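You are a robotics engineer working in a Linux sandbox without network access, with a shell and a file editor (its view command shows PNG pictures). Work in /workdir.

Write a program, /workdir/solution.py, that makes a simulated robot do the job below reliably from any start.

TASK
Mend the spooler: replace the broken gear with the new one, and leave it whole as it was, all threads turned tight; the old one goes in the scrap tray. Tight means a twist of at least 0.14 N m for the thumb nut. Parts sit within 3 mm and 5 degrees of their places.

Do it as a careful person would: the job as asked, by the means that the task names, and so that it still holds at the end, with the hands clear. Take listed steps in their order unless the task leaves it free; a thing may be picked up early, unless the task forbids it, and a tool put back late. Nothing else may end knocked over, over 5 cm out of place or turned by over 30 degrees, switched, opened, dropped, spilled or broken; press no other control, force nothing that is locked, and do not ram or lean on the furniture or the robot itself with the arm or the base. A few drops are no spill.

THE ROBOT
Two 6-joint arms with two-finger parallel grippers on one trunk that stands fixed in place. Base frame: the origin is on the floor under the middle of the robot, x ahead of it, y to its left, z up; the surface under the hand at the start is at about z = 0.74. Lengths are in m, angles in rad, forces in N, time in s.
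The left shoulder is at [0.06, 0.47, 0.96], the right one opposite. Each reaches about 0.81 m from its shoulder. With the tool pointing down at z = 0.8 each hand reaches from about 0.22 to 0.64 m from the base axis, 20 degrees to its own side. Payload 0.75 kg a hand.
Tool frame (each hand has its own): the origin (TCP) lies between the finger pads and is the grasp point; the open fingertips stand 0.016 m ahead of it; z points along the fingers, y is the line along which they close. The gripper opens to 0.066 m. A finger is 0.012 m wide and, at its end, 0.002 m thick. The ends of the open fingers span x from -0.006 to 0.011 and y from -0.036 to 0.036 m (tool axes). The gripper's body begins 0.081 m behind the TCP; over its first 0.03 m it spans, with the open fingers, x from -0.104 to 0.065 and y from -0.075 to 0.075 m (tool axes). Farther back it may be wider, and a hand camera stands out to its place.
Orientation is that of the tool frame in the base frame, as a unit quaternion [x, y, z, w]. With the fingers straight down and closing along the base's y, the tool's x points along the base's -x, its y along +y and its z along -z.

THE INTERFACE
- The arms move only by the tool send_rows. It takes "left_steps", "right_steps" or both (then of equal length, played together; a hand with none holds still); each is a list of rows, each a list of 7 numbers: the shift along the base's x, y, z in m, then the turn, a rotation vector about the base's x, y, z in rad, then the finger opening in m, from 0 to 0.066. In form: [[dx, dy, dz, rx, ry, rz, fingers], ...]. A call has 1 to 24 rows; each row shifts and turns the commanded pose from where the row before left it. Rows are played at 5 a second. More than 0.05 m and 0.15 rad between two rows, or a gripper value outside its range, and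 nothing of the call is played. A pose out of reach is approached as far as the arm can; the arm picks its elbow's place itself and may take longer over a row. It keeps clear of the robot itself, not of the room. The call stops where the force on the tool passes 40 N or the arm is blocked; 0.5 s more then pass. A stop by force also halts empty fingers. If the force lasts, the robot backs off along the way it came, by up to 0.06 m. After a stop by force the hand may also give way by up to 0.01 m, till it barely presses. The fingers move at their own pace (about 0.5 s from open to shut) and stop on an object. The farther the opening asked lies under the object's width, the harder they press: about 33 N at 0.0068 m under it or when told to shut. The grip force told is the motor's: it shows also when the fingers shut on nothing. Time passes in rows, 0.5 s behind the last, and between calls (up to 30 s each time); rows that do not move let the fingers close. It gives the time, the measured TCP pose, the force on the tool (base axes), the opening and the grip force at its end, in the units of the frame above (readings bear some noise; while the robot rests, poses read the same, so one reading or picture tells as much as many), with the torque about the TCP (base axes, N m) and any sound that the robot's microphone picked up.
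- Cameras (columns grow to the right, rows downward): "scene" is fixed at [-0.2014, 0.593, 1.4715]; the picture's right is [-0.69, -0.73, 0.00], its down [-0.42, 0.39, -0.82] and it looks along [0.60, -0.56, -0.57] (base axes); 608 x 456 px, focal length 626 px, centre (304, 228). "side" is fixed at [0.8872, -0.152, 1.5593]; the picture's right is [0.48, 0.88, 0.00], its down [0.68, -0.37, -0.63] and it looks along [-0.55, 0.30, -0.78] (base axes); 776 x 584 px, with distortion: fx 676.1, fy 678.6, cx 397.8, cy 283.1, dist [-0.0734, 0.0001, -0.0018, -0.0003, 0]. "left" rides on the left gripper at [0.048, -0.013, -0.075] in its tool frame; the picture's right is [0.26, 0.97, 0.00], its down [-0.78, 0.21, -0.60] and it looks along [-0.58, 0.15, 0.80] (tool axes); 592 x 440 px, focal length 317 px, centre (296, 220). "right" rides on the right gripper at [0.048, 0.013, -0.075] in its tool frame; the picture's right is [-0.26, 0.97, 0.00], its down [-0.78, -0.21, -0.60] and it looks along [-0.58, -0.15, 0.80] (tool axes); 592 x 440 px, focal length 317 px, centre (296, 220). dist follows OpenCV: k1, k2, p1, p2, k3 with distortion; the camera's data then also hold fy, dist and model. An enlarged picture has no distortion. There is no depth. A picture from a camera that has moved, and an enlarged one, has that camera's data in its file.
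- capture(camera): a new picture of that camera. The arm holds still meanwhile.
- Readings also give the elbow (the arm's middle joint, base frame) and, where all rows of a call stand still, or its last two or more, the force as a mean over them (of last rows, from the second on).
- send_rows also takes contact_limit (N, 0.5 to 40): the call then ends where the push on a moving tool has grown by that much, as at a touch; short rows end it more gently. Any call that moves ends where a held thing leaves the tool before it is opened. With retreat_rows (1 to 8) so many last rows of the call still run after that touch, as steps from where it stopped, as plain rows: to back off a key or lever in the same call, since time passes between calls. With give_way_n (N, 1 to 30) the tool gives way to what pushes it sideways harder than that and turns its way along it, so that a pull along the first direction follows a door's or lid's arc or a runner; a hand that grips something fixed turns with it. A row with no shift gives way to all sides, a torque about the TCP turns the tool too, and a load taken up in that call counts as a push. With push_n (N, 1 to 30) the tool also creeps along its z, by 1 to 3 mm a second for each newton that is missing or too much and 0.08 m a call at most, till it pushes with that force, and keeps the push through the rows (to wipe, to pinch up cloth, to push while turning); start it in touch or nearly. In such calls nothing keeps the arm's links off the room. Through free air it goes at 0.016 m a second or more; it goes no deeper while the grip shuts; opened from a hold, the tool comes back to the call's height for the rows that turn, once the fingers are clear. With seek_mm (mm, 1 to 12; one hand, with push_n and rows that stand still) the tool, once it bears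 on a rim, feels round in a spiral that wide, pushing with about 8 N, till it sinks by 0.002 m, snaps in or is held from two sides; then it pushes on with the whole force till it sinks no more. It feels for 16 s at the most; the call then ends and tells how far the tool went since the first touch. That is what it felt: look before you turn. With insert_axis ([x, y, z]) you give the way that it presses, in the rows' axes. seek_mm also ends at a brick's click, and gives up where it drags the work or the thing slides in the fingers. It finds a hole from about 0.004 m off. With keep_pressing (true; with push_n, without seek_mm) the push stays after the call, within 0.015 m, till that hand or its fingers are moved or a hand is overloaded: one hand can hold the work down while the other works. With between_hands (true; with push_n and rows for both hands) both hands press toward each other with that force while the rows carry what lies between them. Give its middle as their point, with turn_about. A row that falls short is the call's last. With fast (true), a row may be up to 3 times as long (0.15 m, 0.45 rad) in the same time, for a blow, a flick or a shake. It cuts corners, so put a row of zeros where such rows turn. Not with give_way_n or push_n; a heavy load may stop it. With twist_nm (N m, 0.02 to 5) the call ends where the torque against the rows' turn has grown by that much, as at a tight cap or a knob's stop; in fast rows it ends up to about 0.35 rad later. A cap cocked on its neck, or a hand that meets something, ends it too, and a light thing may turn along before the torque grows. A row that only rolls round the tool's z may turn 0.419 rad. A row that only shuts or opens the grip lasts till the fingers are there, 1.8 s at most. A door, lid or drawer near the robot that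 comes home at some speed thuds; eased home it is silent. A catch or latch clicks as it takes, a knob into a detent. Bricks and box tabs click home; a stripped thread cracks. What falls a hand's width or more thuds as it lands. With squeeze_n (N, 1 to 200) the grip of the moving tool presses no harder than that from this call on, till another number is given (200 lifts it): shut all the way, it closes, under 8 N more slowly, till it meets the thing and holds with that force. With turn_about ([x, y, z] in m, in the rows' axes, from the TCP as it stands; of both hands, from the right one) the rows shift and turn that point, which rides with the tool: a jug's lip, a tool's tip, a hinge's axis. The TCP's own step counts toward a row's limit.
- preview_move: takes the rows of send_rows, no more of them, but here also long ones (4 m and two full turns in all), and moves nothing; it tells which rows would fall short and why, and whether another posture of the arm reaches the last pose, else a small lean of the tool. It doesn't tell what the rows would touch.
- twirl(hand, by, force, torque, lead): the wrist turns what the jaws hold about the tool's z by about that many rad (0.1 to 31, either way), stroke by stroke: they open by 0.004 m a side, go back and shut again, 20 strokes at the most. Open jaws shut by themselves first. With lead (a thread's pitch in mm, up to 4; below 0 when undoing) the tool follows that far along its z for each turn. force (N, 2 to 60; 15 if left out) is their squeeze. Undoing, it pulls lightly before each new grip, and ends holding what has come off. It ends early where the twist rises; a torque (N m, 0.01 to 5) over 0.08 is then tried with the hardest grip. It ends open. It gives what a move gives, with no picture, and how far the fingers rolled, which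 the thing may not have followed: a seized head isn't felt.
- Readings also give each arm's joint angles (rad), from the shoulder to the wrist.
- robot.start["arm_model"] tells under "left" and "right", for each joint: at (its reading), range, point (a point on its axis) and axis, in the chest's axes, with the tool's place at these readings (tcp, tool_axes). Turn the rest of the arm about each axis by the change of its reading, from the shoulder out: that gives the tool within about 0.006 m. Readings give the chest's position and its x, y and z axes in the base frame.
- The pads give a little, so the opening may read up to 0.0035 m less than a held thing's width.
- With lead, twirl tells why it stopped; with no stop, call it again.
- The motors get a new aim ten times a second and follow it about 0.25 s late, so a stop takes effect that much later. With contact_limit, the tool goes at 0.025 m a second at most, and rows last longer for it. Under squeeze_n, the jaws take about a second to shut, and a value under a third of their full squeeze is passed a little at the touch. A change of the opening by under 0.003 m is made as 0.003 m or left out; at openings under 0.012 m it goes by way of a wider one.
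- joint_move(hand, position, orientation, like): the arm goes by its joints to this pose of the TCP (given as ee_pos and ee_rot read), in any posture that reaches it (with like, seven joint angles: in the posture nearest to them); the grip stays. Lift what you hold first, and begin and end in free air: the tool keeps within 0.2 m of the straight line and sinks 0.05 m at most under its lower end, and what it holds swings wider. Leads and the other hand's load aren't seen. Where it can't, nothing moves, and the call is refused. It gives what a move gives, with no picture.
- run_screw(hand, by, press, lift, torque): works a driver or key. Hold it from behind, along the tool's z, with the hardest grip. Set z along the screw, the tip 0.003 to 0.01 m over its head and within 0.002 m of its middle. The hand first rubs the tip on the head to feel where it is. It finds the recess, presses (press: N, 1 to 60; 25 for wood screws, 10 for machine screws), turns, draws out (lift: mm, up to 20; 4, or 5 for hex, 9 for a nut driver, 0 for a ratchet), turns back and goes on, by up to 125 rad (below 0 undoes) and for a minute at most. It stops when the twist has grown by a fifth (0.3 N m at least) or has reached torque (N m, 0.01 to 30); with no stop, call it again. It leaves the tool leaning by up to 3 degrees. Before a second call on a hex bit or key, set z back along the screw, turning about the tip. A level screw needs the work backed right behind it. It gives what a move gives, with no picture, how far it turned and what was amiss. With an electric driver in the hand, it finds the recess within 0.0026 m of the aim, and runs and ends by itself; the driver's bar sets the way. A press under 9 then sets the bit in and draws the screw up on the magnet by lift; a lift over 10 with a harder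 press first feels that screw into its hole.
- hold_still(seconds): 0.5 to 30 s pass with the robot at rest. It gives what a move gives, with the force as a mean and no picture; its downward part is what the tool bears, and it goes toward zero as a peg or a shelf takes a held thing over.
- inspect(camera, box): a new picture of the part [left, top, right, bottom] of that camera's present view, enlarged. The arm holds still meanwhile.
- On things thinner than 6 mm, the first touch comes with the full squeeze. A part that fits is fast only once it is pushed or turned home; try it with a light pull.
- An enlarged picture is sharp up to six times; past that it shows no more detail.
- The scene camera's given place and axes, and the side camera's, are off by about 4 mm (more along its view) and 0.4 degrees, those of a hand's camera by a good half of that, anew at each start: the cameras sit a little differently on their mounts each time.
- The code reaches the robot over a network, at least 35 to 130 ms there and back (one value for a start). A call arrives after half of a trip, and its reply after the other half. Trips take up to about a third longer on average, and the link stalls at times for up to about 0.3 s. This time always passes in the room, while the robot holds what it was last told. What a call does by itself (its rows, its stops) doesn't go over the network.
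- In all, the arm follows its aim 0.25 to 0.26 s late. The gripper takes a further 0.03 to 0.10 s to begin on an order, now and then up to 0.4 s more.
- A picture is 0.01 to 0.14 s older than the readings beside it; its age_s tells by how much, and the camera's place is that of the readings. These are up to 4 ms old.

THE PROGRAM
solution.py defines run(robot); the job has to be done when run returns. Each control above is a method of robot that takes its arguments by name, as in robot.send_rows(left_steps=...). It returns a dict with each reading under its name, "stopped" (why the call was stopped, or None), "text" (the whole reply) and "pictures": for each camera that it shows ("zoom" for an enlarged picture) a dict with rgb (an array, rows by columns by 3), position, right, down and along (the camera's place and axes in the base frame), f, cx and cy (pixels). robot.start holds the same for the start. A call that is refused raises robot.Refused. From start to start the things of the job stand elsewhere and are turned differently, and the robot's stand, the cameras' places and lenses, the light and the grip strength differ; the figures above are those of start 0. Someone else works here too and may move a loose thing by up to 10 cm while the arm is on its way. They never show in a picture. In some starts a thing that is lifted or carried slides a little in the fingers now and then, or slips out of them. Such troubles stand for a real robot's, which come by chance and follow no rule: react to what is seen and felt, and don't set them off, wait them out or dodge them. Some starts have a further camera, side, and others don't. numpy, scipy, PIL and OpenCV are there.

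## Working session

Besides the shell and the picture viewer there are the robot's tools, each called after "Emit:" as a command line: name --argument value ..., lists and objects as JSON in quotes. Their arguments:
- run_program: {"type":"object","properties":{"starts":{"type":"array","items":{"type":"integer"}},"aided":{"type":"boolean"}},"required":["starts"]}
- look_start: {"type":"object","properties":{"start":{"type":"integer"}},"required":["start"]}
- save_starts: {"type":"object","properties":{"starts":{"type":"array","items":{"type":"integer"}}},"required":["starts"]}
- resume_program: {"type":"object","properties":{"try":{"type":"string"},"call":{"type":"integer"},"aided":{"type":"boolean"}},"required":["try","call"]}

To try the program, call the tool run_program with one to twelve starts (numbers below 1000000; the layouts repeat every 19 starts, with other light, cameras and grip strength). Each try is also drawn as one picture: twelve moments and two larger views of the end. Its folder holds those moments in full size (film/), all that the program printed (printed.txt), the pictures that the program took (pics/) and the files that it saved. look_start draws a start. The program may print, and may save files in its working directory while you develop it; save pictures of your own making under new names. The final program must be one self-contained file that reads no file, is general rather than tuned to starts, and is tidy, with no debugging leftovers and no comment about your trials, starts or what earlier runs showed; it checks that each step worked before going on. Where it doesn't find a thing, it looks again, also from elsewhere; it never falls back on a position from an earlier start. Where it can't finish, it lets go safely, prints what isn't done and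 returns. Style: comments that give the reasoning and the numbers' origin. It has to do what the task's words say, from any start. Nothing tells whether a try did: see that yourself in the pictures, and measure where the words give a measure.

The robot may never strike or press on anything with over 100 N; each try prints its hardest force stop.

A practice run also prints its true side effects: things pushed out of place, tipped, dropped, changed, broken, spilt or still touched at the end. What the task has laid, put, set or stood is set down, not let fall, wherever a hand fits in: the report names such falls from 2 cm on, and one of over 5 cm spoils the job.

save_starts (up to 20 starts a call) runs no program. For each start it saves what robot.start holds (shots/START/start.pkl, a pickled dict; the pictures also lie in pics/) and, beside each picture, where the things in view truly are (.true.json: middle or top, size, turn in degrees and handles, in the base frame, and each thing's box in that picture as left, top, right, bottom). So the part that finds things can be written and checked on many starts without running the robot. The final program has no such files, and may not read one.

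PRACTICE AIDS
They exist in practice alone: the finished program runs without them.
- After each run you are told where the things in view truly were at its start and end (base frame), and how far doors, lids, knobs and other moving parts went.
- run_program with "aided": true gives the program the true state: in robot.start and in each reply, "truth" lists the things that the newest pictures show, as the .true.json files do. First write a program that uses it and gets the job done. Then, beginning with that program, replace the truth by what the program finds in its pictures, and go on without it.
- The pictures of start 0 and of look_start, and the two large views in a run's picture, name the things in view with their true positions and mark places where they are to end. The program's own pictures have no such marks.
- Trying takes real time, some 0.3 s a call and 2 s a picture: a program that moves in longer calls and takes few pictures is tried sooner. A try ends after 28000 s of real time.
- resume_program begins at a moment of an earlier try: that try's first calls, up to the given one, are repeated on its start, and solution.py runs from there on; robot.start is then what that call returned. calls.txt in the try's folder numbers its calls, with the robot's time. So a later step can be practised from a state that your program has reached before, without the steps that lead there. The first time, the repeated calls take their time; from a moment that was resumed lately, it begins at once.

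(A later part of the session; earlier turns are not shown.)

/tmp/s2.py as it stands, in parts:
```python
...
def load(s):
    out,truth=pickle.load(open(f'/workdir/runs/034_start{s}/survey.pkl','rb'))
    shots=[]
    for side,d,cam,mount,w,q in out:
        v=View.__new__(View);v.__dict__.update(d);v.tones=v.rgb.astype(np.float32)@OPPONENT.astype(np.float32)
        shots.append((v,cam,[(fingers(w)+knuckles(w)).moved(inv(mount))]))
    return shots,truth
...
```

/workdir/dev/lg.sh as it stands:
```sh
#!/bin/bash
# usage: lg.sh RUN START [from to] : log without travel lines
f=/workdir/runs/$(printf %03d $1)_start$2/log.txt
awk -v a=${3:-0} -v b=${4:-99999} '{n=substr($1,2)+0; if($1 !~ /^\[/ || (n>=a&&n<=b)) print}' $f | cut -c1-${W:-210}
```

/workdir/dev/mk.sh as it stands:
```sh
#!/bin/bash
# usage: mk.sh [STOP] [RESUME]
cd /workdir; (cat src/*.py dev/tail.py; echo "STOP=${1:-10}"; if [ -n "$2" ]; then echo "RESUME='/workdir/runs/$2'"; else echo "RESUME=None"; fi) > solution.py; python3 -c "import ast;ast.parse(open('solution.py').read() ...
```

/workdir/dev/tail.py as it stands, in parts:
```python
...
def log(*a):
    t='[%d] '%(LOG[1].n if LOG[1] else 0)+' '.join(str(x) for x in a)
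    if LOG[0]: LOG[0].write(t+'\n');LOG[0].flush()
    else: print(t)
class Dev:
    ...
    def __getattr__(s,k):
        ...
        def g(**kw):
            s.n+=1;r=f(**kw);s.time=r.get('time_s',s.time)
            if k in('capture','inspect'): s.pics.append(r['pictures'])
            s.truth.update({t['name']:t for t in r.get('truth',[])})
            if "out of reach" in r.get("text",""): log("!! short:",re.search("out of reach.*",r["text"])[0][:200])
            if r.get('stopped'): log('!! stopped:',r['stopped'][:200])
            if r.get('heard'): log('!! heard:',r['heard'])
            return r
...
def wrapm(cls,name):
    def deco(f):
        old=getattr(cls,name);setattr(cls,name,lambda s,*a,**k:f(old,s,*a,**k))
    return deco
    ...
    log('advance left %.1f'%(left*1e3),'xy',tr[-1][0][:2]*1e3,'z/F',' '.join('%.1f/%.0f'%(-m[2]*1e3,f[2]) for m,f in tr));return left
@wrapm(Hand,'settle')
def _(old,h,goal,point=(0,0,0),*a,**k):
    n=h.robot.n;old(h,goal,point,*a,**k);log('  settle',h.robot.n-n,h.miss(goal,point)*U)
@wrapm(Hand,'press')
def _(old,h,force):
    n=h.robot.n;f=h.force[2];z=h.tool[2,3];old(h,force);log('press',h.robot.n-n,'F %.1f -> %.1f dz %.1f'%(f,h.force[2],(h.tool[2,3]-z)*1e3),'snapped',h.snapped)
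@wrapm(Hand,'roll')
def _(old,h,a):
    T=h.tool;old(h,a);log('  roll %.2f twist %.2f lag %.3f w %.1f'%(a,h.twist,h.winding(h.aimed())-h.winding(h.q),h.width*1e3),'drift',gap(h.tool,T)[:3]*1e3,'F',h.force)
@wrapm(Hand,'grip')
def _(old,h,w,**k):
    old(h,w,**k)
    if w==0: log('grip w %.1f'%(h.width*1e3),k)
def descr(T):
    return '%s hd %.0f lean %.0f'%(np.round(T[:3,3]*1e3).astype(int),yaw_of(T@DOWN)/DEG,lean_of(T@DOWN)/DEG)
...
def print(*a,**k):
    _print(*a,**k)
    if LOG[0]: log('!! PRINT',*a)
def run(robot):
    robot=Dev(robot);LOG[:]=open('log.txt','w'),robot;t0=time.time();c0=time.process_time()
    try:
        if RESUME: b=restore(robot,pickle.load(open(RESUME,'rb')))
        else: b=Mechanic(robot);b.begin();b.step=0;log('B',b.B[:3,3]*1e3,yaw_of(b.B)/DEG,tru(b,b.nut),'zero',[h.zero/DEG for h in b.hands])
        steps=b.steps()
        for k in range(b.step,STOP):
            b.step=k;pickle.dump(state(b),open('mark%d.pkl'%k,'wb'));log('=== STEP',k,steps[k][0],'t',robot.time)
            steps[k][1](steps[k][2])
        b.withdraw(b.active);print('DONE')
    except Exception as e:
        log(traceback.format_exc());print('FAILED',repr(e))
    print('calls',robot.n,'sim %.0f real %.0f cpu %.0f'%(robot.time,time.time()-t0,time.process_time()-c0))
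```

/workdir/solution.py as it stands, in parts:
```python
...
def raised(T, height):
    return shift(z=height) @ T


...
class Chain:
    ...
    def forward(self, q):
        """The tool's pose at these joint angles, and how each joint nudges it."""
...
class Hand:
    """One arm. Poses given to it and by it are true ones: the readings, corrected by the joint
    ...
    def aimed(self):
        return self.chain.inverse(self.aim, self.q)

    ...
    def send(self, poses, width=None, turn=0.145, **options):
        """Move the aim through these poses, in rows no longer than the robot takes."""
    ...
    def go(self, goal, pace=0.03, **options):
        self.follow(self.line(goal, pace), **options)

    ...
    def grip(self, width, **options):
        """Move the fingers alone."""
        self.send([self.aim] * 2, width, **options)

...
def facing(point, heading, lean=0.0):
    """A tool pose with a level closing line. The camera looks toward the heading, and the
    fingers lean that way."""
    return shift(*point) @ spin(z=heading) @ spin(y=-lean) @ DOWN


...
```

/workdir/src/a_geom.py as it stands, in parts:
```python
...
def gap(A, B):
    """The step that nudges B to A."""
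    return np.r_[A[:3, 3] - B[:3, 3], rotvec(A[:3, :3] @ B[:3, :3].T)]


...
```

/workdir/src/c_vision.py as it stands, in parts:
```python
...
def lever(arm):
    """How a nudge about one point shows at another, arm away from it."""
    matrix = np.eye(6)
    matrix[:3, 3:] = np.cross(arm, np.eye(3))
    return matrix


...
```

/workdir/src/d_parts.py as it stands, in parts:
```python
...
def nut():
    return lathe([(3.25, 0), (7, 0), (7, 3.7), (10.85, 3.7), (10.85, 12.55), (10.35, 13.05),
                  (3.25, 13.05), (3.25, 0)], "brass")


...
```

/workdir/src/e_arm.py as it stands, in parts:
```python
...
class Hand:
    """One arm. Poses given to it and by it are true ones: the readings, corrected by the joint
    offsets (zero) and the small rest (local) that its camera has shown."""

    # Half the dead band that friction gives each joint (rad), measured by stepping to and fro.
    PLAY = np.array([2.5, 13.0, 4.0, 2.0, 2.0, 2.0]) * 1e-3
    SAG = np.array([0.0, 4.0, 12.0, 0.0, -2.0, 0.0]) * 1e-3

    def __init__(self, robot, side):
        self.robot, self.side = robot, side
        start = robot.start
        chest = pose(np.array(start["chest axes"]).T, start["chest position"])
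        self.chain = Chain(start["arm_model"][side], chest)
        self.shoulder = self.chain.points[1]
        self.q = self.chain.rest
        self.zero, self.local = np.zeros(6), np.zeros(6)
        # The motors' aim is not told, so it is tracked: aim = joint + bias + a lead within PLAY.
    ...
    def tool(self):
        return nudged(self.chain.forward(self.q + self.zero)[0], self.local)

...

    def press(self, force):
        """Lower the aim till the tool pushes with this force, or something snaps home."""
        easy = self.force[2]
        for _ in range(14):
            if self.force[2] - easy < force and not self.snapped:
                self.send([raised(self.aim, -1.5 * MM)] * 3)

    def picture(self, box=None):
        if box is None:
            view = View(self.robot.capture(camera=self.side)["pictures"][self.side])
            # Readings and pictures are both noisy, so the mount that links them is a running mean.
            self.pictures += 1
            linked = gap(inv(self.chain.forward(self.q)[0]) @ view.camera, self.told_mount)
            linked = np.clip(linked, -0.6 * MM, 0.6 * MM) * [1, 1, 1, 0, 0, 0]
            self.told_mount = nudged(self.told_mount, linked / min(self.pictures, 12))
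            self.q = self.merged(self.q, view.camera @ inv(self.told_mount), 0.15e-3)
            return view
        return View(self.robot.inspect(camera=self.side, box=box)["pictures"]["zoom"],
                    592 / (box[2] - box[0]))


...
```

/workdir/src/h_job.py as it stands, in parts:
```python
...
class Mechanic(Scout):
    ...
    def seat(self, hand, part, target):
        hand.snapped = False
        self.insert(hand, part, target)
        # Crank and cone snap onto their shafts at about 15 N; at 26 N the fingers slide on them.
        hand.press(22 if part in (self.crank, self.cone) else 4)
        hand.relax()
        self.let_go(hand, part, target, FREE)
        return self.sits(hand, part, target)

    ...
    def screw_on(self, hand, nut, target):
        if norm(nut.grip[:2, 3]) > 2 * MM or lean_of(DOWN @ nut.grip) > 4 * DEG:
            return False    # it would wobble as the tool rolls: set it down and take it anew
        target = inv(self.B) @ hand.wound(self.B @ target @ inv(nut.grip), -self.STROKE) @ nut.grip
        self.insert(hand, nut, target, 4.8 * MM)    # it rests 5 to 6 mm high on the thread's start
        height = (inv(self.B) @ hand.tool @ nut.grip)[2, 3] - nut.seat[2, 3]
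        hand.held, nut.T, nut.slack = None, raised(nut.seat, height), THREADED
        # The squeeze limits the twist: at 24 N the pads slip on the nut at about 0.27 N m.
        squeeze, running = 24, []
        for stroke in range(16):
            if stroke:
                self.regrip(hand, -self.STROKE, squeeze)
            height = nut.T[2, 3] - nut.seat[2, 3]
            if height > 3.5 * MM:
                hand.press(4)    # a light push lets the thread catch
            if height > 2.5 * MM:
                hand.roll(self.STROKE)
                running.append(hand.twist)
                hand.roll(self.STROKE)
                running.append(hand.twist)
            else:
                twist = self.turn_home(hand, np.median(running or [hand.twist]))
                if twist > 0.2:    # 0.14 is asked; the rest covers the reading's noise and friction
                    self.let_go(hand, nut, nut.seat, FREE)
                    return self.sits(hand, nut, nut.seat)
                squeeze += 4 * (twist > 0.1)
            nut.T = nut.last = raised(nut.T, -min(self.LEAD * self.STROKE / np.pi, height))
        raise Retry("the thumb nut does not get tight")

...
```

Emit:
run_program --starts '[8,4]' --aided true

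```text
start 8: the program ran to its end; ended at 53 s after 43 calls; force stops 0; side effects: none; picture: runs/037_start8/film.png
truly, at the start (base frame, m): crank gear middle [0.37, 0.122, 0.773], turned -90.0 degrees; spindle gear middle [0.37, 0.026, 0.773], turned -90.0 degrees; new gear middle [0.225, 0.051, 0.746], turned -61.0 degrees; gear cover middle [0.37, 0.082, 0.773], turned -90.0 degrees; thumb nut middle [0.37, 0.064, 0.782], turned -90.0 degrees; spooler crank middle [0.37, 0.145, 0.805], turned -90.0 degrees; winding cone middle [0.37, 0.026, 0.826], turned -90.0 degrees; broken gear middle [0.37, 0.064, 0.762], turned -82.0 degrees; scrap tray top [0.244, 0.302, 0.744], turned -66.0 degrees; leaflet middle [0.589, 0.182, 0.873], turned -92.0 degrees; scrap tray middle [0.244, 0.302, 0.755], turned -66.0 degrees
truly, at the end (base frame, m): crank gear middle [0.37, 0.122, 0.773], turned -90.0 degrees; spindle gear middle [0.37, 0.026, 0.773], turned -90.0 degrees; new gear middle [0.225, 0.051, 0.746], turned -61.0 degrees; gear cover middle [0.37, 0.082, 0.773], turned -90.0 degrees; thumb nut middle [0.37, 0.064, 0.782], turned -90.0 degrees; spooler crank middle [0.37, 0.145, 0.805], turned -90.0 degrees; winding cone middle [0.37, 0.026, 0.826], turned -90.0 degrees; broken gear middle [0.37, 0.064, 0.762], turned -82.0 degrees; scrap tray top [0.244, 0.302, 0.744], turned -66.0 degrees; leaflet middle [0.589, 0.182, 0.873], turned -92.0 degrees; scrap tray middle [0.244, 0.302, 0.755], turned -66.0 degrees

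start 4: the program crashed; ended at 17 s after 12 calls; force stops 1, the hardest at 40 N; side effects: none; picture: runs/037_start4/film.png
truly, at the start (base frame, m): crank gear middle [0.42, 0.022, 0.773], turned -90.0 degrees; spindle gear middle [0.42, -0.074, 0.773], turned -90.0 degrees; new gear middle [0.415, -0.209, 0.746], turned -175.0 degrees; gear cover middle [0.42, -0.018, 0.773], turned -90.0 degrees; thumb nut middle [0.42, -0.036, 0.782], turned -90.0 degrees; spooler crank middle [0.42, 0.045, 0.805], turned -90.0 degrees; winding cone middle [0.42, -0.074, 0.826], turned -90.0 degrees; broken gear middle [0.42, -0.036, 0.762], turned -82.0 degrees; scrap tray top [0.462, 0.225, 0.744], turned -114.0 degrees; scrap tray middle [0.462, 0.225, 0.755], turned -114.0 degrees; leaflet middle [0.652, -0.013, 0.873], turned -89.0 degrees
truly, at the end (base frame, m): crank gear middle [0.42, 0.022, 0.773], turned -90.0 degrees; spindle gear middle [0.42, -0.074, 0.773], turned -90.0 degrees; new gear middle [0.415, -0.209, 0.746], turned -175.0 degrees; gear cover middle [0.42, -0.018, 0.773], turned -90.0 degrees; thumb nut middle [0.42, -0.036, 0.782], turned -90.0 degrees; spooler crank middle [0.42, 0.045, 0.805], turned -90.0 degrees; winding cone middle [0.42, -0.074, 0.826], turned -90.0 degrees; broken gear middle [0.42, -0.036, 0.762], turned -82.0 degrees; scrap tray top [0.462, 0.225, 0.744], turned -114.0 degrees; scrap tray middle [0.462, 0.225, 0.755], turned -114.0 degrees; leaflet middle [0.652, -0.013, 0.873], turned -89.0 degrees
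Traceback (most recent call last):
  File "solution.py", line 1755, in run
    h.send([shift(*np.array(d)*0.004)@h.aim]*3);rec()
    ~~~~~~^^^^^^^^^^^^^^^^^^^^^^^^^^^^^^^^^^^^^
  File "solution.py", line 837, in send
    raise Retry(f"the {self.side} arm stopped: {reply['stopped'] or 'out of reach'}")
<run_path>.Retry: the right arm stopped: stopped in row 3 (right hand): the force on the tool passed its limit at 40 N (the readings are from after the stop); the commanded pose is now the measured one
```

```bash
cd /workdir && cat > /tmp/k.py <<'E'
import pickle,numpy as np
np.set_printoptions(precision=2,suppress=True,linewidth=200)
D=pickle.load(open('/workdir/runs/037_start8/k.pkl','rb'))
X=np.array([a-q for q,a,F,J,M in D]);T=np.array([J.T@np.r_[F,M] for q,a,F,J,M in D])
for (q,a,F,J,M),x,t in list(zip(D,X,T))[::2]: print(F,M,x*1e3,t)
for j in range(6):
    p=np.polyfit(X[:,j],T[:,j],1);print(j,p,np.std(T[:,j]-np.polyval(p,X[:,j])),np.std(T[:,j]))
E
python3 /tmp/k.py
```

```text
[0.07 0.26 0.86] [-0.03  0.08 -0.02] [-6.54 -0.08 -2.21  5.95 -6.35 -6.7 ] [ 0.07 -0.26 -0.13  0.04  0.06  0.02]
[-0.02  0.33  1.07] [ 0.01  0.08 -0.01] [-6.64 -2.74 -1.79  5.85 -6.   -6.83] [ 0.11 -0.33 -0.14  0.06  0.07  0.01]
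[-0.06 -0.06  1.74] [-0.02  0.04 -0.01] [-5.92 -2.14 -3.67  6.33 -4.3  -6.77] [-0.03 -0.58 -0.22 -0.    0.06  0.01]
[-0.67  0.02  1.14] [-0.03  0.09 -0.04] [-6.32 -2.53 -5.47  6.57 -6.66 -7.19] [ 0.03 -0.18  0.2   0.05  0.23  0.04]
[-0.73  0.11  1.14] [-0.05  0.02  0.  ] [-5.97 -1.54 -7.27  6.87 -4.8  -7.26] [ 0.1  -0.23  0.16  0.01  0.17  0.  ]
[-1.42 -0.55  1.36] [0.04 0.06 0.  ] [-5.03 -5.13 -8.66  6.05 -5.36 -5.57] [-0.07 -0.09  0.53  0.01  0.36 -0.  ]
[-1.33 -0.59  1.16] [0.02 0.07 0.01] [ -5.08  -3.28 -10.86   6.18  -4.72  -5.77] [-0.08 -0.01  0.55 -0.02  0.35 -0.01]
[-2.11 -0.43  1.5 ] [0.01 0.06 0.  ] [ -4.39  -2.52 -11.68   6.68  -5.89  -5.76] [ 0.03  0.05  0.84  0.02  0.49 -0.  ]
[-2.13 -0.3   1.48] [ 0.03  0.09 -0.01] [ -4.27  -3.3  -10.91   6.91  -5.4   -5.93] [0.07 0.1  0.87 0.06 0.51 0.01]
[-2.24 -0.21  1.5 ] [-0.02 -0.06 -0.01] [ -6.58  -3.04 -14.77   7.28   2.69  -8.52] [ 0.11 -0.02  0.77  0.03  0.4   0.01]
[-2.36 -0.55  1.23] [ 0.04 -0.02 -0.03] [ -4.96  -4.48 -13.09   7.56   1.84  -9.66] [-0.02  0.15  0.92  0.05  0.46  0.03]
[ 1.62  0.3  -0.71] [ 0.    0.05 -0.01] [  0.36 -17.28   2.25   7.01  -4.13  -5.43] [-0.04 -0.13 -0.62  0.01 -0.28  0.01]
[ 2.03  0.59 -2.35] [-0.02  0.03  0.  ] [  0.92 -26.57  -1.97   7.52   2.42  -5.46] [ 0.03  0.31 -0.66  0.   -0.4   0.  ]
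[ 2.16  0.62 -2.45] [-0.03  0.03  0.02] [  1.62 -27.96   0.09   7.06   1.34  -3.87] [ 0.05  0.29 -0.72 -0.02 -0.43 -0.02]
[-1.22 -0.46 -0.93] [ 0.04 -0.05  0.03] [ -4.32 -15.49 -17.14   6.51   8.08  -7.62] [-0.02  0.62  0.67 -0.03  0.2  -0.03]
[-1.53 -0.35  0.46] [-0.01 -0.06  0.04] [  2.41  -7.27 -16.25   6.9    6.63  -2.94] [ 0.05  0.19  0.62 -0.04  0.26 -0.04]
[-1.55 -0.54  0.95] [ 0.02 -0.08  0.03] [  1.39  -4.46 -17.58   6.6    7.1   -3.45] [-0.01  0.    0.55 -0.04  0.25 -0.03]
[-0.04 -0.06  0.85] [-0.04  0.02  0.  ] [-4.41 -7.77 -8.9   7.24  2.61 -8.  ] [-0.02 -0.27 -0.06 -0.02  0.04  0.  ]
[ 1.42  0.18 -0.25] [-0.04  0.07 -0.04] [ -5.   -11.52  -2.89   6.57   2.33  -9.96] [-0.1  -0.21 -0.55  0.01 -0.21  0.04]
[ 1.67  0.06 -0.18] [-0.02  0.06  0.02] [ -5.78 -14.23  -1.65   5.04   2.84  -7.74] [-0.09 -0.31 -0.68 -0.05 -0.27 -0.02]
0 [-1.91  0.01] 0.06683166733997242 0.06706894312709046
1 [-19.94  -0.21] 0.21337795071294746 0.2636467863662817
2 [-80.38  -0.47] 0.2485801938416902 0.5279083867065902
3 [-5.66  0.05] 0.030915104403772667 0.03111764388687981
4 [-7.5   0.12] 0.2670666876564151 0.2696225923235474
5 [-4.75 -0.03] 0.020627856189048825 0.022466548350738753
```

```bash
cd /workdir && (cat src/*.py; cat <<'E'

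import pickle
def run(robot):
    out=[]
    side,y=('right',-0.33) if robot.start['truth'][0]['centre'][0]>0.4 else ('left',0.42)
    h=Hand(robot,side)
    h.go(facing((0.42,y,0.95),0));h.grip(0)
    h.go(facing((0.42,y,0.775),0))
    def rec(r=None):
        out.append((h.q.copy(),h.aimed(),h.force.copy(),h.chain.forward(h.q)[1],last[0]));pickle.dump(out,open('k.pkl','wb'))
    last=[None];on=h.note
    def note(r):
        on(r);last[0]=np.array(r[side+'_wrist_torque'])
    h.note=note
    for k in range(22):
        h.send([raised(h.aim,-0.003)]*3);rec()
        if h.force[2]>20: break
    for k in range(6):
        h.send([raised(h.aim,0.003)]*3);rec()
    h.send([raised(h.aim,0.08)])
E
) > solution.py
```

```text
(no output)
```

Emit:
run_program --starts '[8,4]' --aided true

```text
start 8: the program ran to its end; ended at 23 s after 18 calls; force stops 0; side effects: none; picture: runs/038_start8/film.png
truly, at the start (base frame, m): crank gear middle [0.37, 0.122, 0.773], turned -90.0 degrees; spindle gear middle [0.37, 0.026, 0.773], turned -90.0 degrees; new gear middle [0.225, 0.051, 0.746], turned -61.0 degrees; gear cover middle [0.37, 0.082, 0.773], turned -90.0 degrees; thumb nut middle [0.37, 0.064, 0.782], turned -90.0 degrees; spooler crank middle [0.37, 0.145, 0.805], turned -90.0 degrees; winding cone middle [0.37, 0.026, 0.826], turned -90.0 degrees; broken gear middle [0.37, 0.064, 0.762], turned -82.0 degrees; scrap tray top [0.244, 0.302, 0.744], turned -66.0 degrees; leaflet middle [0.589, 0.182, 0.873], turned -92.0 degrees; scrap tray middle [0.244, 0.302, 0.755], turned -66.0 degrees
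truly, at the end (base frame, m): crank gear middle [0.37, 0.122, 0.773], turned -90.0 degrees; spindle gear middle [0.37, 0.026, 0.773], turned -90.0 degrees; new gear middle [0.225, 0.051, 0.746], turned -61.0 degrees; gear cover middle [0.37, 0.082, 0.773], turned -90.0 degrees; thumb nut middle [0.37, 0.064, 0.782], turned -90.0 degrees; spooler crank middle [0.37, 0.145, 0.805], turned -90.0 degrees; winding cone middle [0.37, 0.026, 0.826], turned -90.0 degrees; broken gear middle [0.37, 0.064, 0.762], turned -82.0 degrees; scrap tray top [0.244, 0.302, 0.744], turned -66.0 degrees; scrap tray middle [0.244, 0.302, 0.755], turned -66.0 degrees; leaflet middle [0.589, 0.182, 0.873], turned -92.0 degrees

start 4: the program ran to its end; ended at 24 s after 18 calls; force stops 0; side effects: none; picture: runs/038_start4/film.png
truly, at the start (base frame, m): crank gear middle [0.42, 0.022, 0.773], turned -90.0 degrees; spindle gear middle [0.42, -0.074, 0.773], turned -90.0 degrees; new gear middle [0.415, -0.209, 0.746], turned -175.0 degrees; gear cover middle [0.42, -0.018, 0.773], turned -90.0 degrees; thumb nut middle [0.42, -0.036, 0.782], turned -90.0 degrees; spooler crank middle [0.42, 0.045, 0.805], turned -90.0 degrees; winding cone middle [0.42, -0.074, 0.826], turned -90.0 degrees; broken gear middle [0.42, -0.036, 0.762], turned -82.0 degrees; scrap tray top [0.462, 0.225, 0.744], turned -114.0 degrees; scrap tray middle [0.462, 0.225, 0.755], turned -114.0 degrees; leaflet middle [0.652, -0.013, 0.873], turned -89.0 degrees
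truly, at the end (base frame, m): crank gear middle [0.42, 0.022, 0.773], turned -90.0 degrees; spindle gear middle [0.42, -0.074, 0.773], turned -90.0 degrees; new gear middle [0.415, -0.209, 0.746], turned -175.0 degrees; gear cover middle [0.42, -0.018, 0.773], turned -90.0 degrees; thumb nut middle [0.42, -0.036, 0.782], turned -90.0 degrees; spooler crank middle [0.42, 0.045, 0.805], turned -90.0 degrees; winding cone middle [0.42, -0.074, 0.826], turned -90.0 degrees; broken gear middle [0.42, -0.036, 0.762], turned -82.0 degrees; scrap tray top [0.462, 0.225, 0.744], turned -114.0 degrees; scrap tray middle [0.462, 0.225, 0.755], turned -114.0 degrees; leaflet middle [0.652, -0.013, 0.873], turned -89.0 degrees
```

```bash
cd /workdir && cat > /tmp/k.py <<'E'
import pickle,numpy as np
np.set_printoptions(precision=2,suppress=True,linewidth=200)
for s in (8,4):
    D=pickle.load(open('/workdir/runs/038_start%d/k.pkl'%s,'rb'))
    X=np.array([a-q for q,a,F,J,M in D]);T=np.array([J.T@np.r_[F,M] for q,a,F,J,M in D])
    for (q,a,F,J,M),x,t in list(zip(D,X,T))[::2]: print(F,M,(x*1e3).round(),t,((J@(q-D[0][0]))[:3]*1e3).round(1))
    for j in range(6):
        p=np.polyfit(X[:,j],T[:,j],1);print(j,p,np.std(T[:,j]-np.polyval(p,X[:,j])).round(2),np.std(T[:,j]).round(2))
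E
python3 /tmp/k.py
```

```text
[0.42 0.11 1.  ] [0.02 0.08 0.01] [  7.   4. -10.  -8.   4.  14.] [-0.07 -0.36 -0.28 -0.02  0.    0.01] [0. 0. 0.]
[0.06 0.27 1.4 ] [-0.01  0.08  0.04] [  6.   3. -10.  -8.   3.  14.] [-0.14 -0.43 -0.18  0.01  0.08  0.04] [-0.7 -0.1 -6.6]
[0.03 0.16 0.99] [-0.02  0.07  0.04] [  7.   3. -11.  -8.   3.  14.] [-0.1  -0.29 -0.11  0.03  0.07  0.04] [ -1.    0.1 -12.6]
[-5.84  1.41 18.3 ] [0.   0.16 0.02] [  6.  17. -12.  -7.  -7.  13.] [-0.24 -5.23 -0.33 -0.04  1.38  0.02] [ -0.8  -0.1 -13.7]
[-9.26  1.43 24.53] [-0.01  0.16  0.04] [  6.  16. -12.  -7.  -7.  13.] [-0.09 -6.78  0.11  0.03  2.06  0.04] [ -0.8   0.  -13.8]
[-2.58  0.06 11.08] [-0.02 -0.03  0.06] [  6.   1. -11.  -7.   8.  12.] [ 0.05 -3.51 -0.8   0.09  0.5   0.06] [ -0.9  -0.1 -13.6]
[ 0.91 -0.06 -0.94] [-0.01 -0.05  0.  ] [  6. -16. -10.  -6.   9.  12.] [-0.02  0.1  -0.3  -0.01 -0.24 -0.  ] [ -3.6   0.3 -13.4]
0 [-168.81    0.98] 0.11 0.13
1 [-171.76   -1.86] 1.66 2.66
2 [-26.11  -0.6 ] 0.34 0.34
3 [9.04 0.08] 0.03 0.04
4 [-104.81    0.73] 0.38 0.86
5 [12.21 -0.14] 0.02 0.02
[0.63 0.43 0.9 ] [-0.02  0.06  0.  ] [ 6. 11. -9. -7. -2. 10.] [ 0.07 -0.42 -0.43  0.03 -0.09  0.  ] [0. 0. 0.]
[0.36 0.38 1.34] [-0.01  0.12 -0.03] [  6.   9. -10.  -7.  -2.  10.] [ 0.06 -0.49 -0.34  0.07  0.02  0.03] [-0.7 -0.2 -6.8]
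[-0.15 -0.03  0.69] [ 0.01  0.08 -0.02] [  6.   7. -12.  -7.   0.  11.] [-0.01 -0.16  0.01  0.04  0.1   0.02] [ -1.7  -0.5 -14. ]
[-2.75 -1.67 10.62] [-0.05  0.12  0.  ] [  6.  16. -13.  -6.  -4.  11.] [-0.22 -3.31 -0.45 -0.07  0.76  0.  ] [ -1.4  -0.6 -16.8]
[-5.98 -2.29 19.34] [-0.04  0.08  0.  ] [  6.  16. -13.  -6.  -4.  11.] [ 0.01 -6.04 -0.69 -0.    1.37  0.  ] [ -1.3  -0.6 -16.8]
[0.15 0.07 6.61] [ 0.05 -0.09  0.  ] [  6.   1. -14.  -6.  11.  10.] [ 0.   -2.68 -1.4   0.01 -0.14 -0.  ] [ -1.5  -0.6 -16.6]
[ 1.74  0.49 -1.62] [ 0.02 -0.09  0.  ] [  6. -14. -13.  -6.  11.  10.] [-0.07  0.16 -0.58 -0.03 -0.46 -0.  ] [ -4.3  -1.5 -16.4]
0 [ 9.81 -0.09] 0.15 0.15
1 [-132.16   -1.05] 1.68 2.23
2 [81.95  0.52] 0.31 0.34
3 [-77.77  -0.52] 0.05 0.05
4 [-68.66   0.33] 0.4 0.59
5 [ 3.24 -0.03] 0.02 0.02
```

```bash
cd /workdir && python3 - <<'E'
p='dev/tail.py';s=open(p).read()
a=s.index("@wrapm(Hand,'press')");b=s.index("@wrapm(Hand,'roll')")
s=s[:a]+'''@wrapm(Hand,'press')
def _(old,h,force):
    n=h.robot.n;f=h.force[2];z=h.tool[2,3];os_=h.send;tr=[]
    def se(*a,**k):
        os_(*a,**k);tr.append('%.1f/%.0f'%((h.tool[2,3]-z)*1e3,h.force[2]))
        if force>10: log('    ',h.force,(h.aimed()-h.q)*1e3,gap(h.aim,h.chain.forward(h.q)[0])*U,'w %.1f'%(h.width*1e3))
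    h.send=se
    try: r=old(h,force)
    finally: del h.send
    log('press F %.1f ->'%f,*tr,'snapped',h.snapped);return r
'''+s[b:]
open(p,'w').write(s)
E
dev/mk.sh 10 036_start8/mark9.pkl
```

```text
(no output)
```

Emit:
resume_program --try "036_start8" --call 1164 --aided true

```text
start 8: the program ran to its end; ended at 1216 s after 55 calls; force stops 0; side effects: none; picture: runs/039_start8/film.png
truly, at the start (base frame, m): crank gear middle [0.37, 0.122, 0.773], turned -90.0 degrees; spindle gear middle [0.37, 0.026, 0.773], turned -90.0 degrees; new gear middle [0.225, 0.051, 0.746], turned -61.0 degrees; gear cover middle [0.37, 0.082, 0.773], turned -90.0 degrees; thumb nut middle [0.37, 0.064, 0.782], turned -90.0 degrees; spooler crank middle [0.37, 0.145, 0.805], turned -90.0 degrees; winding cone middle [0.37, 0.026, 0.826], turned -90.0 degrees; broken gear middle [0.37, 0.064, 0.762], turned -82.0 degrees; scrap tray top [0.244, 0.302, 0.744], turned -66.0 degrees; leaflet middle [0.589, 0.182, 0.873], turned -92.0 degrees; scrap tray middle [0.244, 0.302, 0.755], turned -66.0 degrees
truly, at the end (base frame, m): crank gear middle [0.37, 0.122, 0.773], turned -91.0 degrees; spindle gear middle [0.37, 0.026, 0.773], turned -94.0 degrees; new gear middle [0.37, 0.064, 0.762], turned 33.0 degrees; gear cover middle [0.37, 0.082, 0.773], turned -90.0 degrees; thumb nut middle [0.37, 0.064, 0.782], turned -92.0 degrees; spooler crank middle [0.37, 0.145, 0.805], turned -90.0 degrees; winding cone middle [0.37, 0.026, 0.827], turned -89.0 degrees; broken gear middle [0.246, 0.3, 0.75], turned 33.0 degrees; scrap tray top [0.244, 0.302, 0.744], turned -66.0 degrees; scrap tray middle [0.244, 0.302, 0.755], turned -66.0 degrees
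DONE
calls 1219 sim 1216 real 36 cpu 1
```

```bash
cd /workdir && W=200 dev/lg.sh 39 8 1185 | grep -v "travel"
```

```text
[1186]   settle 3 [ 0.6 -0.   1.5 -0.1 -0.1 -0.1]
[1187] look l cone OK 0.1s dP [ 0.1  0.1 -0.1  0.1  0.   0. ] plate 0.63/186 new 0.39/58 cover 0.68/40 nut 0.36/42 W1 0.68/181 cone 0.50/269 | d [-0.   0.3 -0.1 -0.  -0.1  0.1] inhand [3.4 0.3 8.1]
[1189]   settle 2 [ 0.  -0.1  1.7 -0.1 -0.  -0.2]
[1198] advance left 2.0 xy [-0.3  0.7] z/F 15.3/-2 15.1/-0 11.6/1 10.2/0 7.4/1 4.7/-0 2.1/7 2.2/7 2.0/10
[1199]      [ 1.4 -1.7  5.7] [  4.8 -12.6  -8.6  -1.2   9.8   9.3] [-1.1 -2.7  9.3 -0.5 -0.4  0.2] w 28.8
[1200]      [ 0.6 -1.5  5.6] [  4.8 -10.8  -6.7  -1.1   7.    9.2] [-1.2 -2.6  7.8 -0.5 -0.3  0.2] w 28.8
[1201]      [ 0.6 -0.7  7.4] [ 4.7 -9.4 -4.9 -0.4  6.6  8.9] [-1.5 -2.2  6.5 -0.4 -0.2  0.2] w 28.8
[1202]      [ 0.8 -0.9  8.9] [ 4.6 -6.2 -6.  -0.1  7.1  8.8] [-1.6 -2.2  5.1 -0.3 -0.1  0.2] w 28.8
[1203]      [ 1.  -0.3 10.9] [ 4.9 -3.8 -5.5 -0.2  7.7  8.9] [-2.  -1.9  3.6 -0.1 -0.   0.2] w 28.8
[1204]      [ 0.9 -0.6 11. ] [ 4.6 -0.8 -6.   1.3  7.2  8.4] [-2.1 -1.9  2.1 -0.   0.1  0.2] w 28.8
[1205]      [ 0.6  0.2 12. ] [ 4.9  2.7 -6.4  1.6  8.9  8.4] [-2.6 -1.6  0.3  0.2  0.3  0.2] w 28.8
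[1206]      [-0.1  0.9 11.1] [ 4.8  4.5 -4.6  2.1  6.2  8.2] [-2.7 -1.5 -1.2  0.2  0.4  0.2] w 28.8
[1207]      [ 0.5  0.1 13.1] [ 5.1  7.5 -5.3  2.1  8.1  8.6] [-3.  -1.2 -2.7  0.4  0.5  0.2] w 28.8
[1208]      [ 0.5  0.7 12.8] [ 4.9  9.2 -3.4  2.7  7.9  9.3] [-3.4 -0.7 -4.2  0.5  0.6  0.3] w 28.8
[1209]      [ 0.9  0.4 14.8] [ 5.1 11.2 -2.   2.5  7.6  9.3] [-3.8 -0.3 -5.7  0.7  0.7  0.3] w 28.8
[1210]      [ 0.3  1.1 14.6] [ 5.5 13.  -0.4  2.8  7.   9.4] [-4.3  0.  -7.2  0.8  0.8  0.3] w 28.8
[1211]      [ 0.3  0.9 15.4] [ 5.5 14.7  1.3  3.6  6.2  9.2] [-4.8  0.3 -8.6  0.9  1.   0.3] w 28.8
[1212]      [-0.1  1.3 15.8] [ 6.1 17.3  1.4  3.3  7.   8.5] [ -5.2   0.5 -10.1   1.1   1.1   0.2] w 29.0
[1212] press F 5.1 -> 0.0/6 -0.0/6 -0.2/7 -0.3/9 -0.3/11 -0.3/11 0.0/12 0.0/11 0.0/13 0.0/13 0.0/15 0.0/15 -0.0/15 -0.1/16 snapped False
[1217] look l cone OK 0.1s dP [-0.  -0.   0.1 -0.  -0.  -0. ] plate 0.55/121 new 0.59/40 nut 0.61/30 cone 0.46/186 W1 0.83/88 | d [-0.1  0.4  1.5 -0.2 -0.1  0.5]
[1217] sits cone True [-0.1  0.4  1.5 -0.2 -0.1  0.5] [0.37, 0.026, 0.827] y-89.0 t0
[1219] !! PRINT DONE
[1219] !! PRINT calls 1219 sim 1216 real 36 cpu 1
```

```bash
cd /workdir && python3 - <<'E'
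p='src/e_arm.py';s=open(p).read()
a=s.index("    def press(self, force):");b=s.index("    def picture(")
s=s[:a]+'''    def press(self, force, point):
        """Push straight down at a point that rides with the tool, till it has grown by this force
        or something snaps home. Each joint is aimed ahead by what its share of the load asks."""
        T, jacobian = self.chain.forward(self.q + self.zero)
        per_newton = -(lever(T[:3, :3] @ point) @ jacobian)[2] / self.STIFFNESS
        easy, begin = self.force[2], self.aimed()
        for asked in np.arange(3, 2 * force + 6, 3):
            if self.force[2] - easy < force and not self.snapped:
                self.send([self.chain.forward(begin + asked * per_newton)[0]] * 3)

'''+s[b:]
s=s.replace('''    SAG = np.array([0.0, 4.0, 12.0, 0.0, -2.0, 0.0]) * 1e-3
''','''    SAG = np.array([0.0, 4.0, 12.0, 0.0, -2.0, 0.0]) * 1e-3
    STIFFNESS = np.array([200, 200, 200, 120, 120, 17])    # N m/rad, from pressing on the table
''')
open(p,'w').write(s)
p='src/h_job.py';s=open(p).read()
s=s.replace("hand.press(22 if part in (self.crank, self.cone) else 4)","hand.press(22 if part in (self.crank, self.cone) else 4, part.grip[:3, 3])")
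s=s.replace("hand.press(4)    #","hand.press(4, nut.grip[:3, 3])    #")
open(p,'w').write(s)
p='dev/tail.py';s=open(p).read()
s=s.replace("def _(old,h,force):","def _(old,h,force,point):").replace("r=old(h,force)","r=old(h,force,point)")
s=s.replace("os_=h.send;tr=[]","os_=h.send;tr=[];T0=h.tool")
s=s.replace("gap(h.aim,h.chain.forward(h.q)[0])*U,'w","gap(h.tool,T0)*U,'tau',h.chain.forward(h.q)[1].T@np.r_[h.force,h.robot.last[h.side+'_wrist_torque']],'w")
s=s.replace("s.n+=1;r=f(**kw);","s.n+=1;r=f(**kw);s.last=r;")
open(p,'w').write(s)
E
dev/mk.sh 10 036_start8/mark9.pkl
```

```text
(no output)
```

Emit:
resume_program --try "036_start8" --call 1164 --aided true

```text
start 8: the program ran to its end; ended at 1207 s after 48 calls; force stops 0; side effects: none; picture: runs/040_start8/film.png
truly, at the start (base frame, m): crank gear middle [0.37, 0.122, 0.773], turned -90.0 degrees; spindle gear middle [0.37, 0.026, 0.773], turned -90.0 degrees; new gear middle [0.225, 0.051, 0.746], turned -61.0 degrees; gear cover middle [0.37, 0.082, 0.773], turned -90.0 degrees; thumb nut middle [0.37, 0.064, 0.782], turned -90.0 degrees; spooler crank middle [0.37, 0.145, 0.805], turned -90.0 degrees; winding cone middle [0.37, 0.026, 0.826], turned -90.0 degrees; broken gear middle [0.37, 0.064, 0.762], turned -82.0 degrees; scrap tray top [0.244, 0.302, 0.744], turned -66.0 degrees; leaflet middle [0.589, 0.182, 0.873], turned -92.0 degrees; scrap tray middle [0.244, 0.302, 0.755], turned -66.0 degrees
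truly, at the end (base frame, m): crank gear middle [0.37, 0.122, 0.773], turned -91.0 degrees; spindle gear middle [0.37, 0.026, 0.773], turned -95.0 degrees; new gear middle [0.37, 0.064, 0.762], turned 33.0 degrees; gear cover middle [0.37, 0.082, 0.773], turned -90.0 degrees; thumb nut middle [0.37, 0.064, 0.782], turned -92.0 degrees; spooler crank middle [0.37, 0.145, 0.805], turned -90.0 degrees; winding cone middle [0.37, 0.026, 0.826], turned -90.0 degrees; broken gear middle [0.246, 0.3, 0.75], turned 33.0 degrees; scrap tray top [0.244, 0.302, 0.744], turned -66.0 degrees; scrap tray middle [0.244, 0.302, 0.755], turned -66.0 degrees
DONE
calls 1212 sim 1207 real 24 cpu 1
```

```bash
cd /workdir && W=200 dev/lg.sh 40 8 1190 | grep -v "travel"
```

```text
[1190]   settle 4 [-0.2  0.1  0.6 -0.  -0.2 -0.2]
[1191] look l cone OK 0.1s dP [ 0.  -0.1 -0.   0.1  0.  -0. ] plate 0.61/171 new 0.44/56 cover 0.64/30 nut 0.38/38 W1 0.68/170 cone 0.49/265 | d [ 0.   0.3 -0.  -0.  -0.   0.1] inhand [3.9 0.3 9.7]
[1191]   settle 0 [-0.4 -0.4 -1.2 -0.1 -0.1 -0. ]
[1200] advance left 1.8 xy [-1.2  1.7] z/F 18.2/0 17.5/-0 13.2/1 11.2/-0 7.9/0 5.4/1 2.2/3 2.2/6 1.8/12
[1201]      [-0.9  0.9  3.3] [  4.5   0.1 -20.   -1.9  15.7  14. ] [ 0.3  0.1  0.1 -0.1  0.1 -0.1] tau [ 0.1 -1.7 -0.7  0.   0.1  0. ] w 28.6
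[1202]      [-0.2  0.2  5.8] [  4.4   8.1 -15.4  -1.4  16.3  12.8] [ 0.3  0.1 -0.  -0.1  0.1 -0. ] tau [ 0.  -3.1 -1.7  0.  -0.1  0. ] w 28.6
[1203]      [-0.4  0.3 11.3] [  3.2  16.  -10.8   0.9  15.4   9.9] [-0.1  0.2 -0.2  0.   0.1  0.1] tau [ 0.1 -6.3 -3.6  0.1 -0.4  0. ] w 28.6
[1204]      [-0.2  0.4 16. ] [ 3.2 24.  -6.2  1.  16.   9.9] [-0.1  0.2 -0.3  0.1  0.1  0.1] tau [-0.  -8.6 -4.8  0.1 -0.2  0. ] w 28.6
[1205] !! heard: snap
[1205]      [ 0.3 -0.5 19.3] [ 3.5 30.6 -2.6  1.  19.7 11. ] [ 0.2  0.1 -1.3  0.   0.   0. ] tau [  0.  -10.4  -6.    0.1  -0.4   0. ] w 28.6
[1205] press F 5.7 -> 0.1/3 -0.0/6 -0.2/11 -0.3/16 -1.3/19 snapped True
[1210] look l cone OK 0.1s dP [0.2 0.1 0.1 0.  0.  0. ] plate 0.59/166 new 0.47/48 cover 0.73/27 nut 0.47/39 cone 0.51/222 W1 0.70/159 | d [ 0.3 -0.1  0.5 -0.3 -0.1  0.5]
[1210] sits cone True [ 0.3 -0.1  0.5 -0.3 -0.1  0.5] [0.37, 0.026, 0.826] y-90.0 t0
[1212] !! PRINT DONE
[1212] !! PRINT calls 1212 sim 1207 real 24 cpu 1
```

```bash
cd /workdir && python3 - <<'E'
p='src/e_arm.py';s=open(p).read()
s=s.replace("np.array([200, 200, 200, 120, 120, 17])","np.array([280, 280, 280, 120, 120, 17])")
s=s.replace("np.arange(3, 2 * force + 6, 3)","np.arange(4, 1.5 * force + 8, 4)")
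open(p,'w').write(s)
p='dev/tail.py';s=open(p).read()
s=s.replace("@wrapm(Hand,'settle')","""MOVES=[]
@wrapm(Hand,'follow')
def _(old,h,path,rest=0,pressing=False,**k):
    d=dict(n=h.robot.n,side=h.side,held=h.held and h.held.name,q0=h.q,a0=h.aimed(),bias=h.bias,path=np.array(path[-3:]),rows=len(path),rest=rest,pressing=pressing,F0=h.force)
    old(h,path,rest,pressing,**k);d.update(q1=h.q,a1=h.aimed(),F1=h.force,J=h.chain.forward(h.q)[1]);MOVES.append(d)
@wrapm(Hand,'settle')""")
s=s.replace("    print('calls',robot.n","    pickle.dump(MOVES,open('moves.pkl','wb'))\n    print('calls',robot.n")
s=s.replace("        if force>10: log(","        if 0: log(")
open(p,'w').write(s)
E
dev/mk.sh 10
```

```text
(no output)
```

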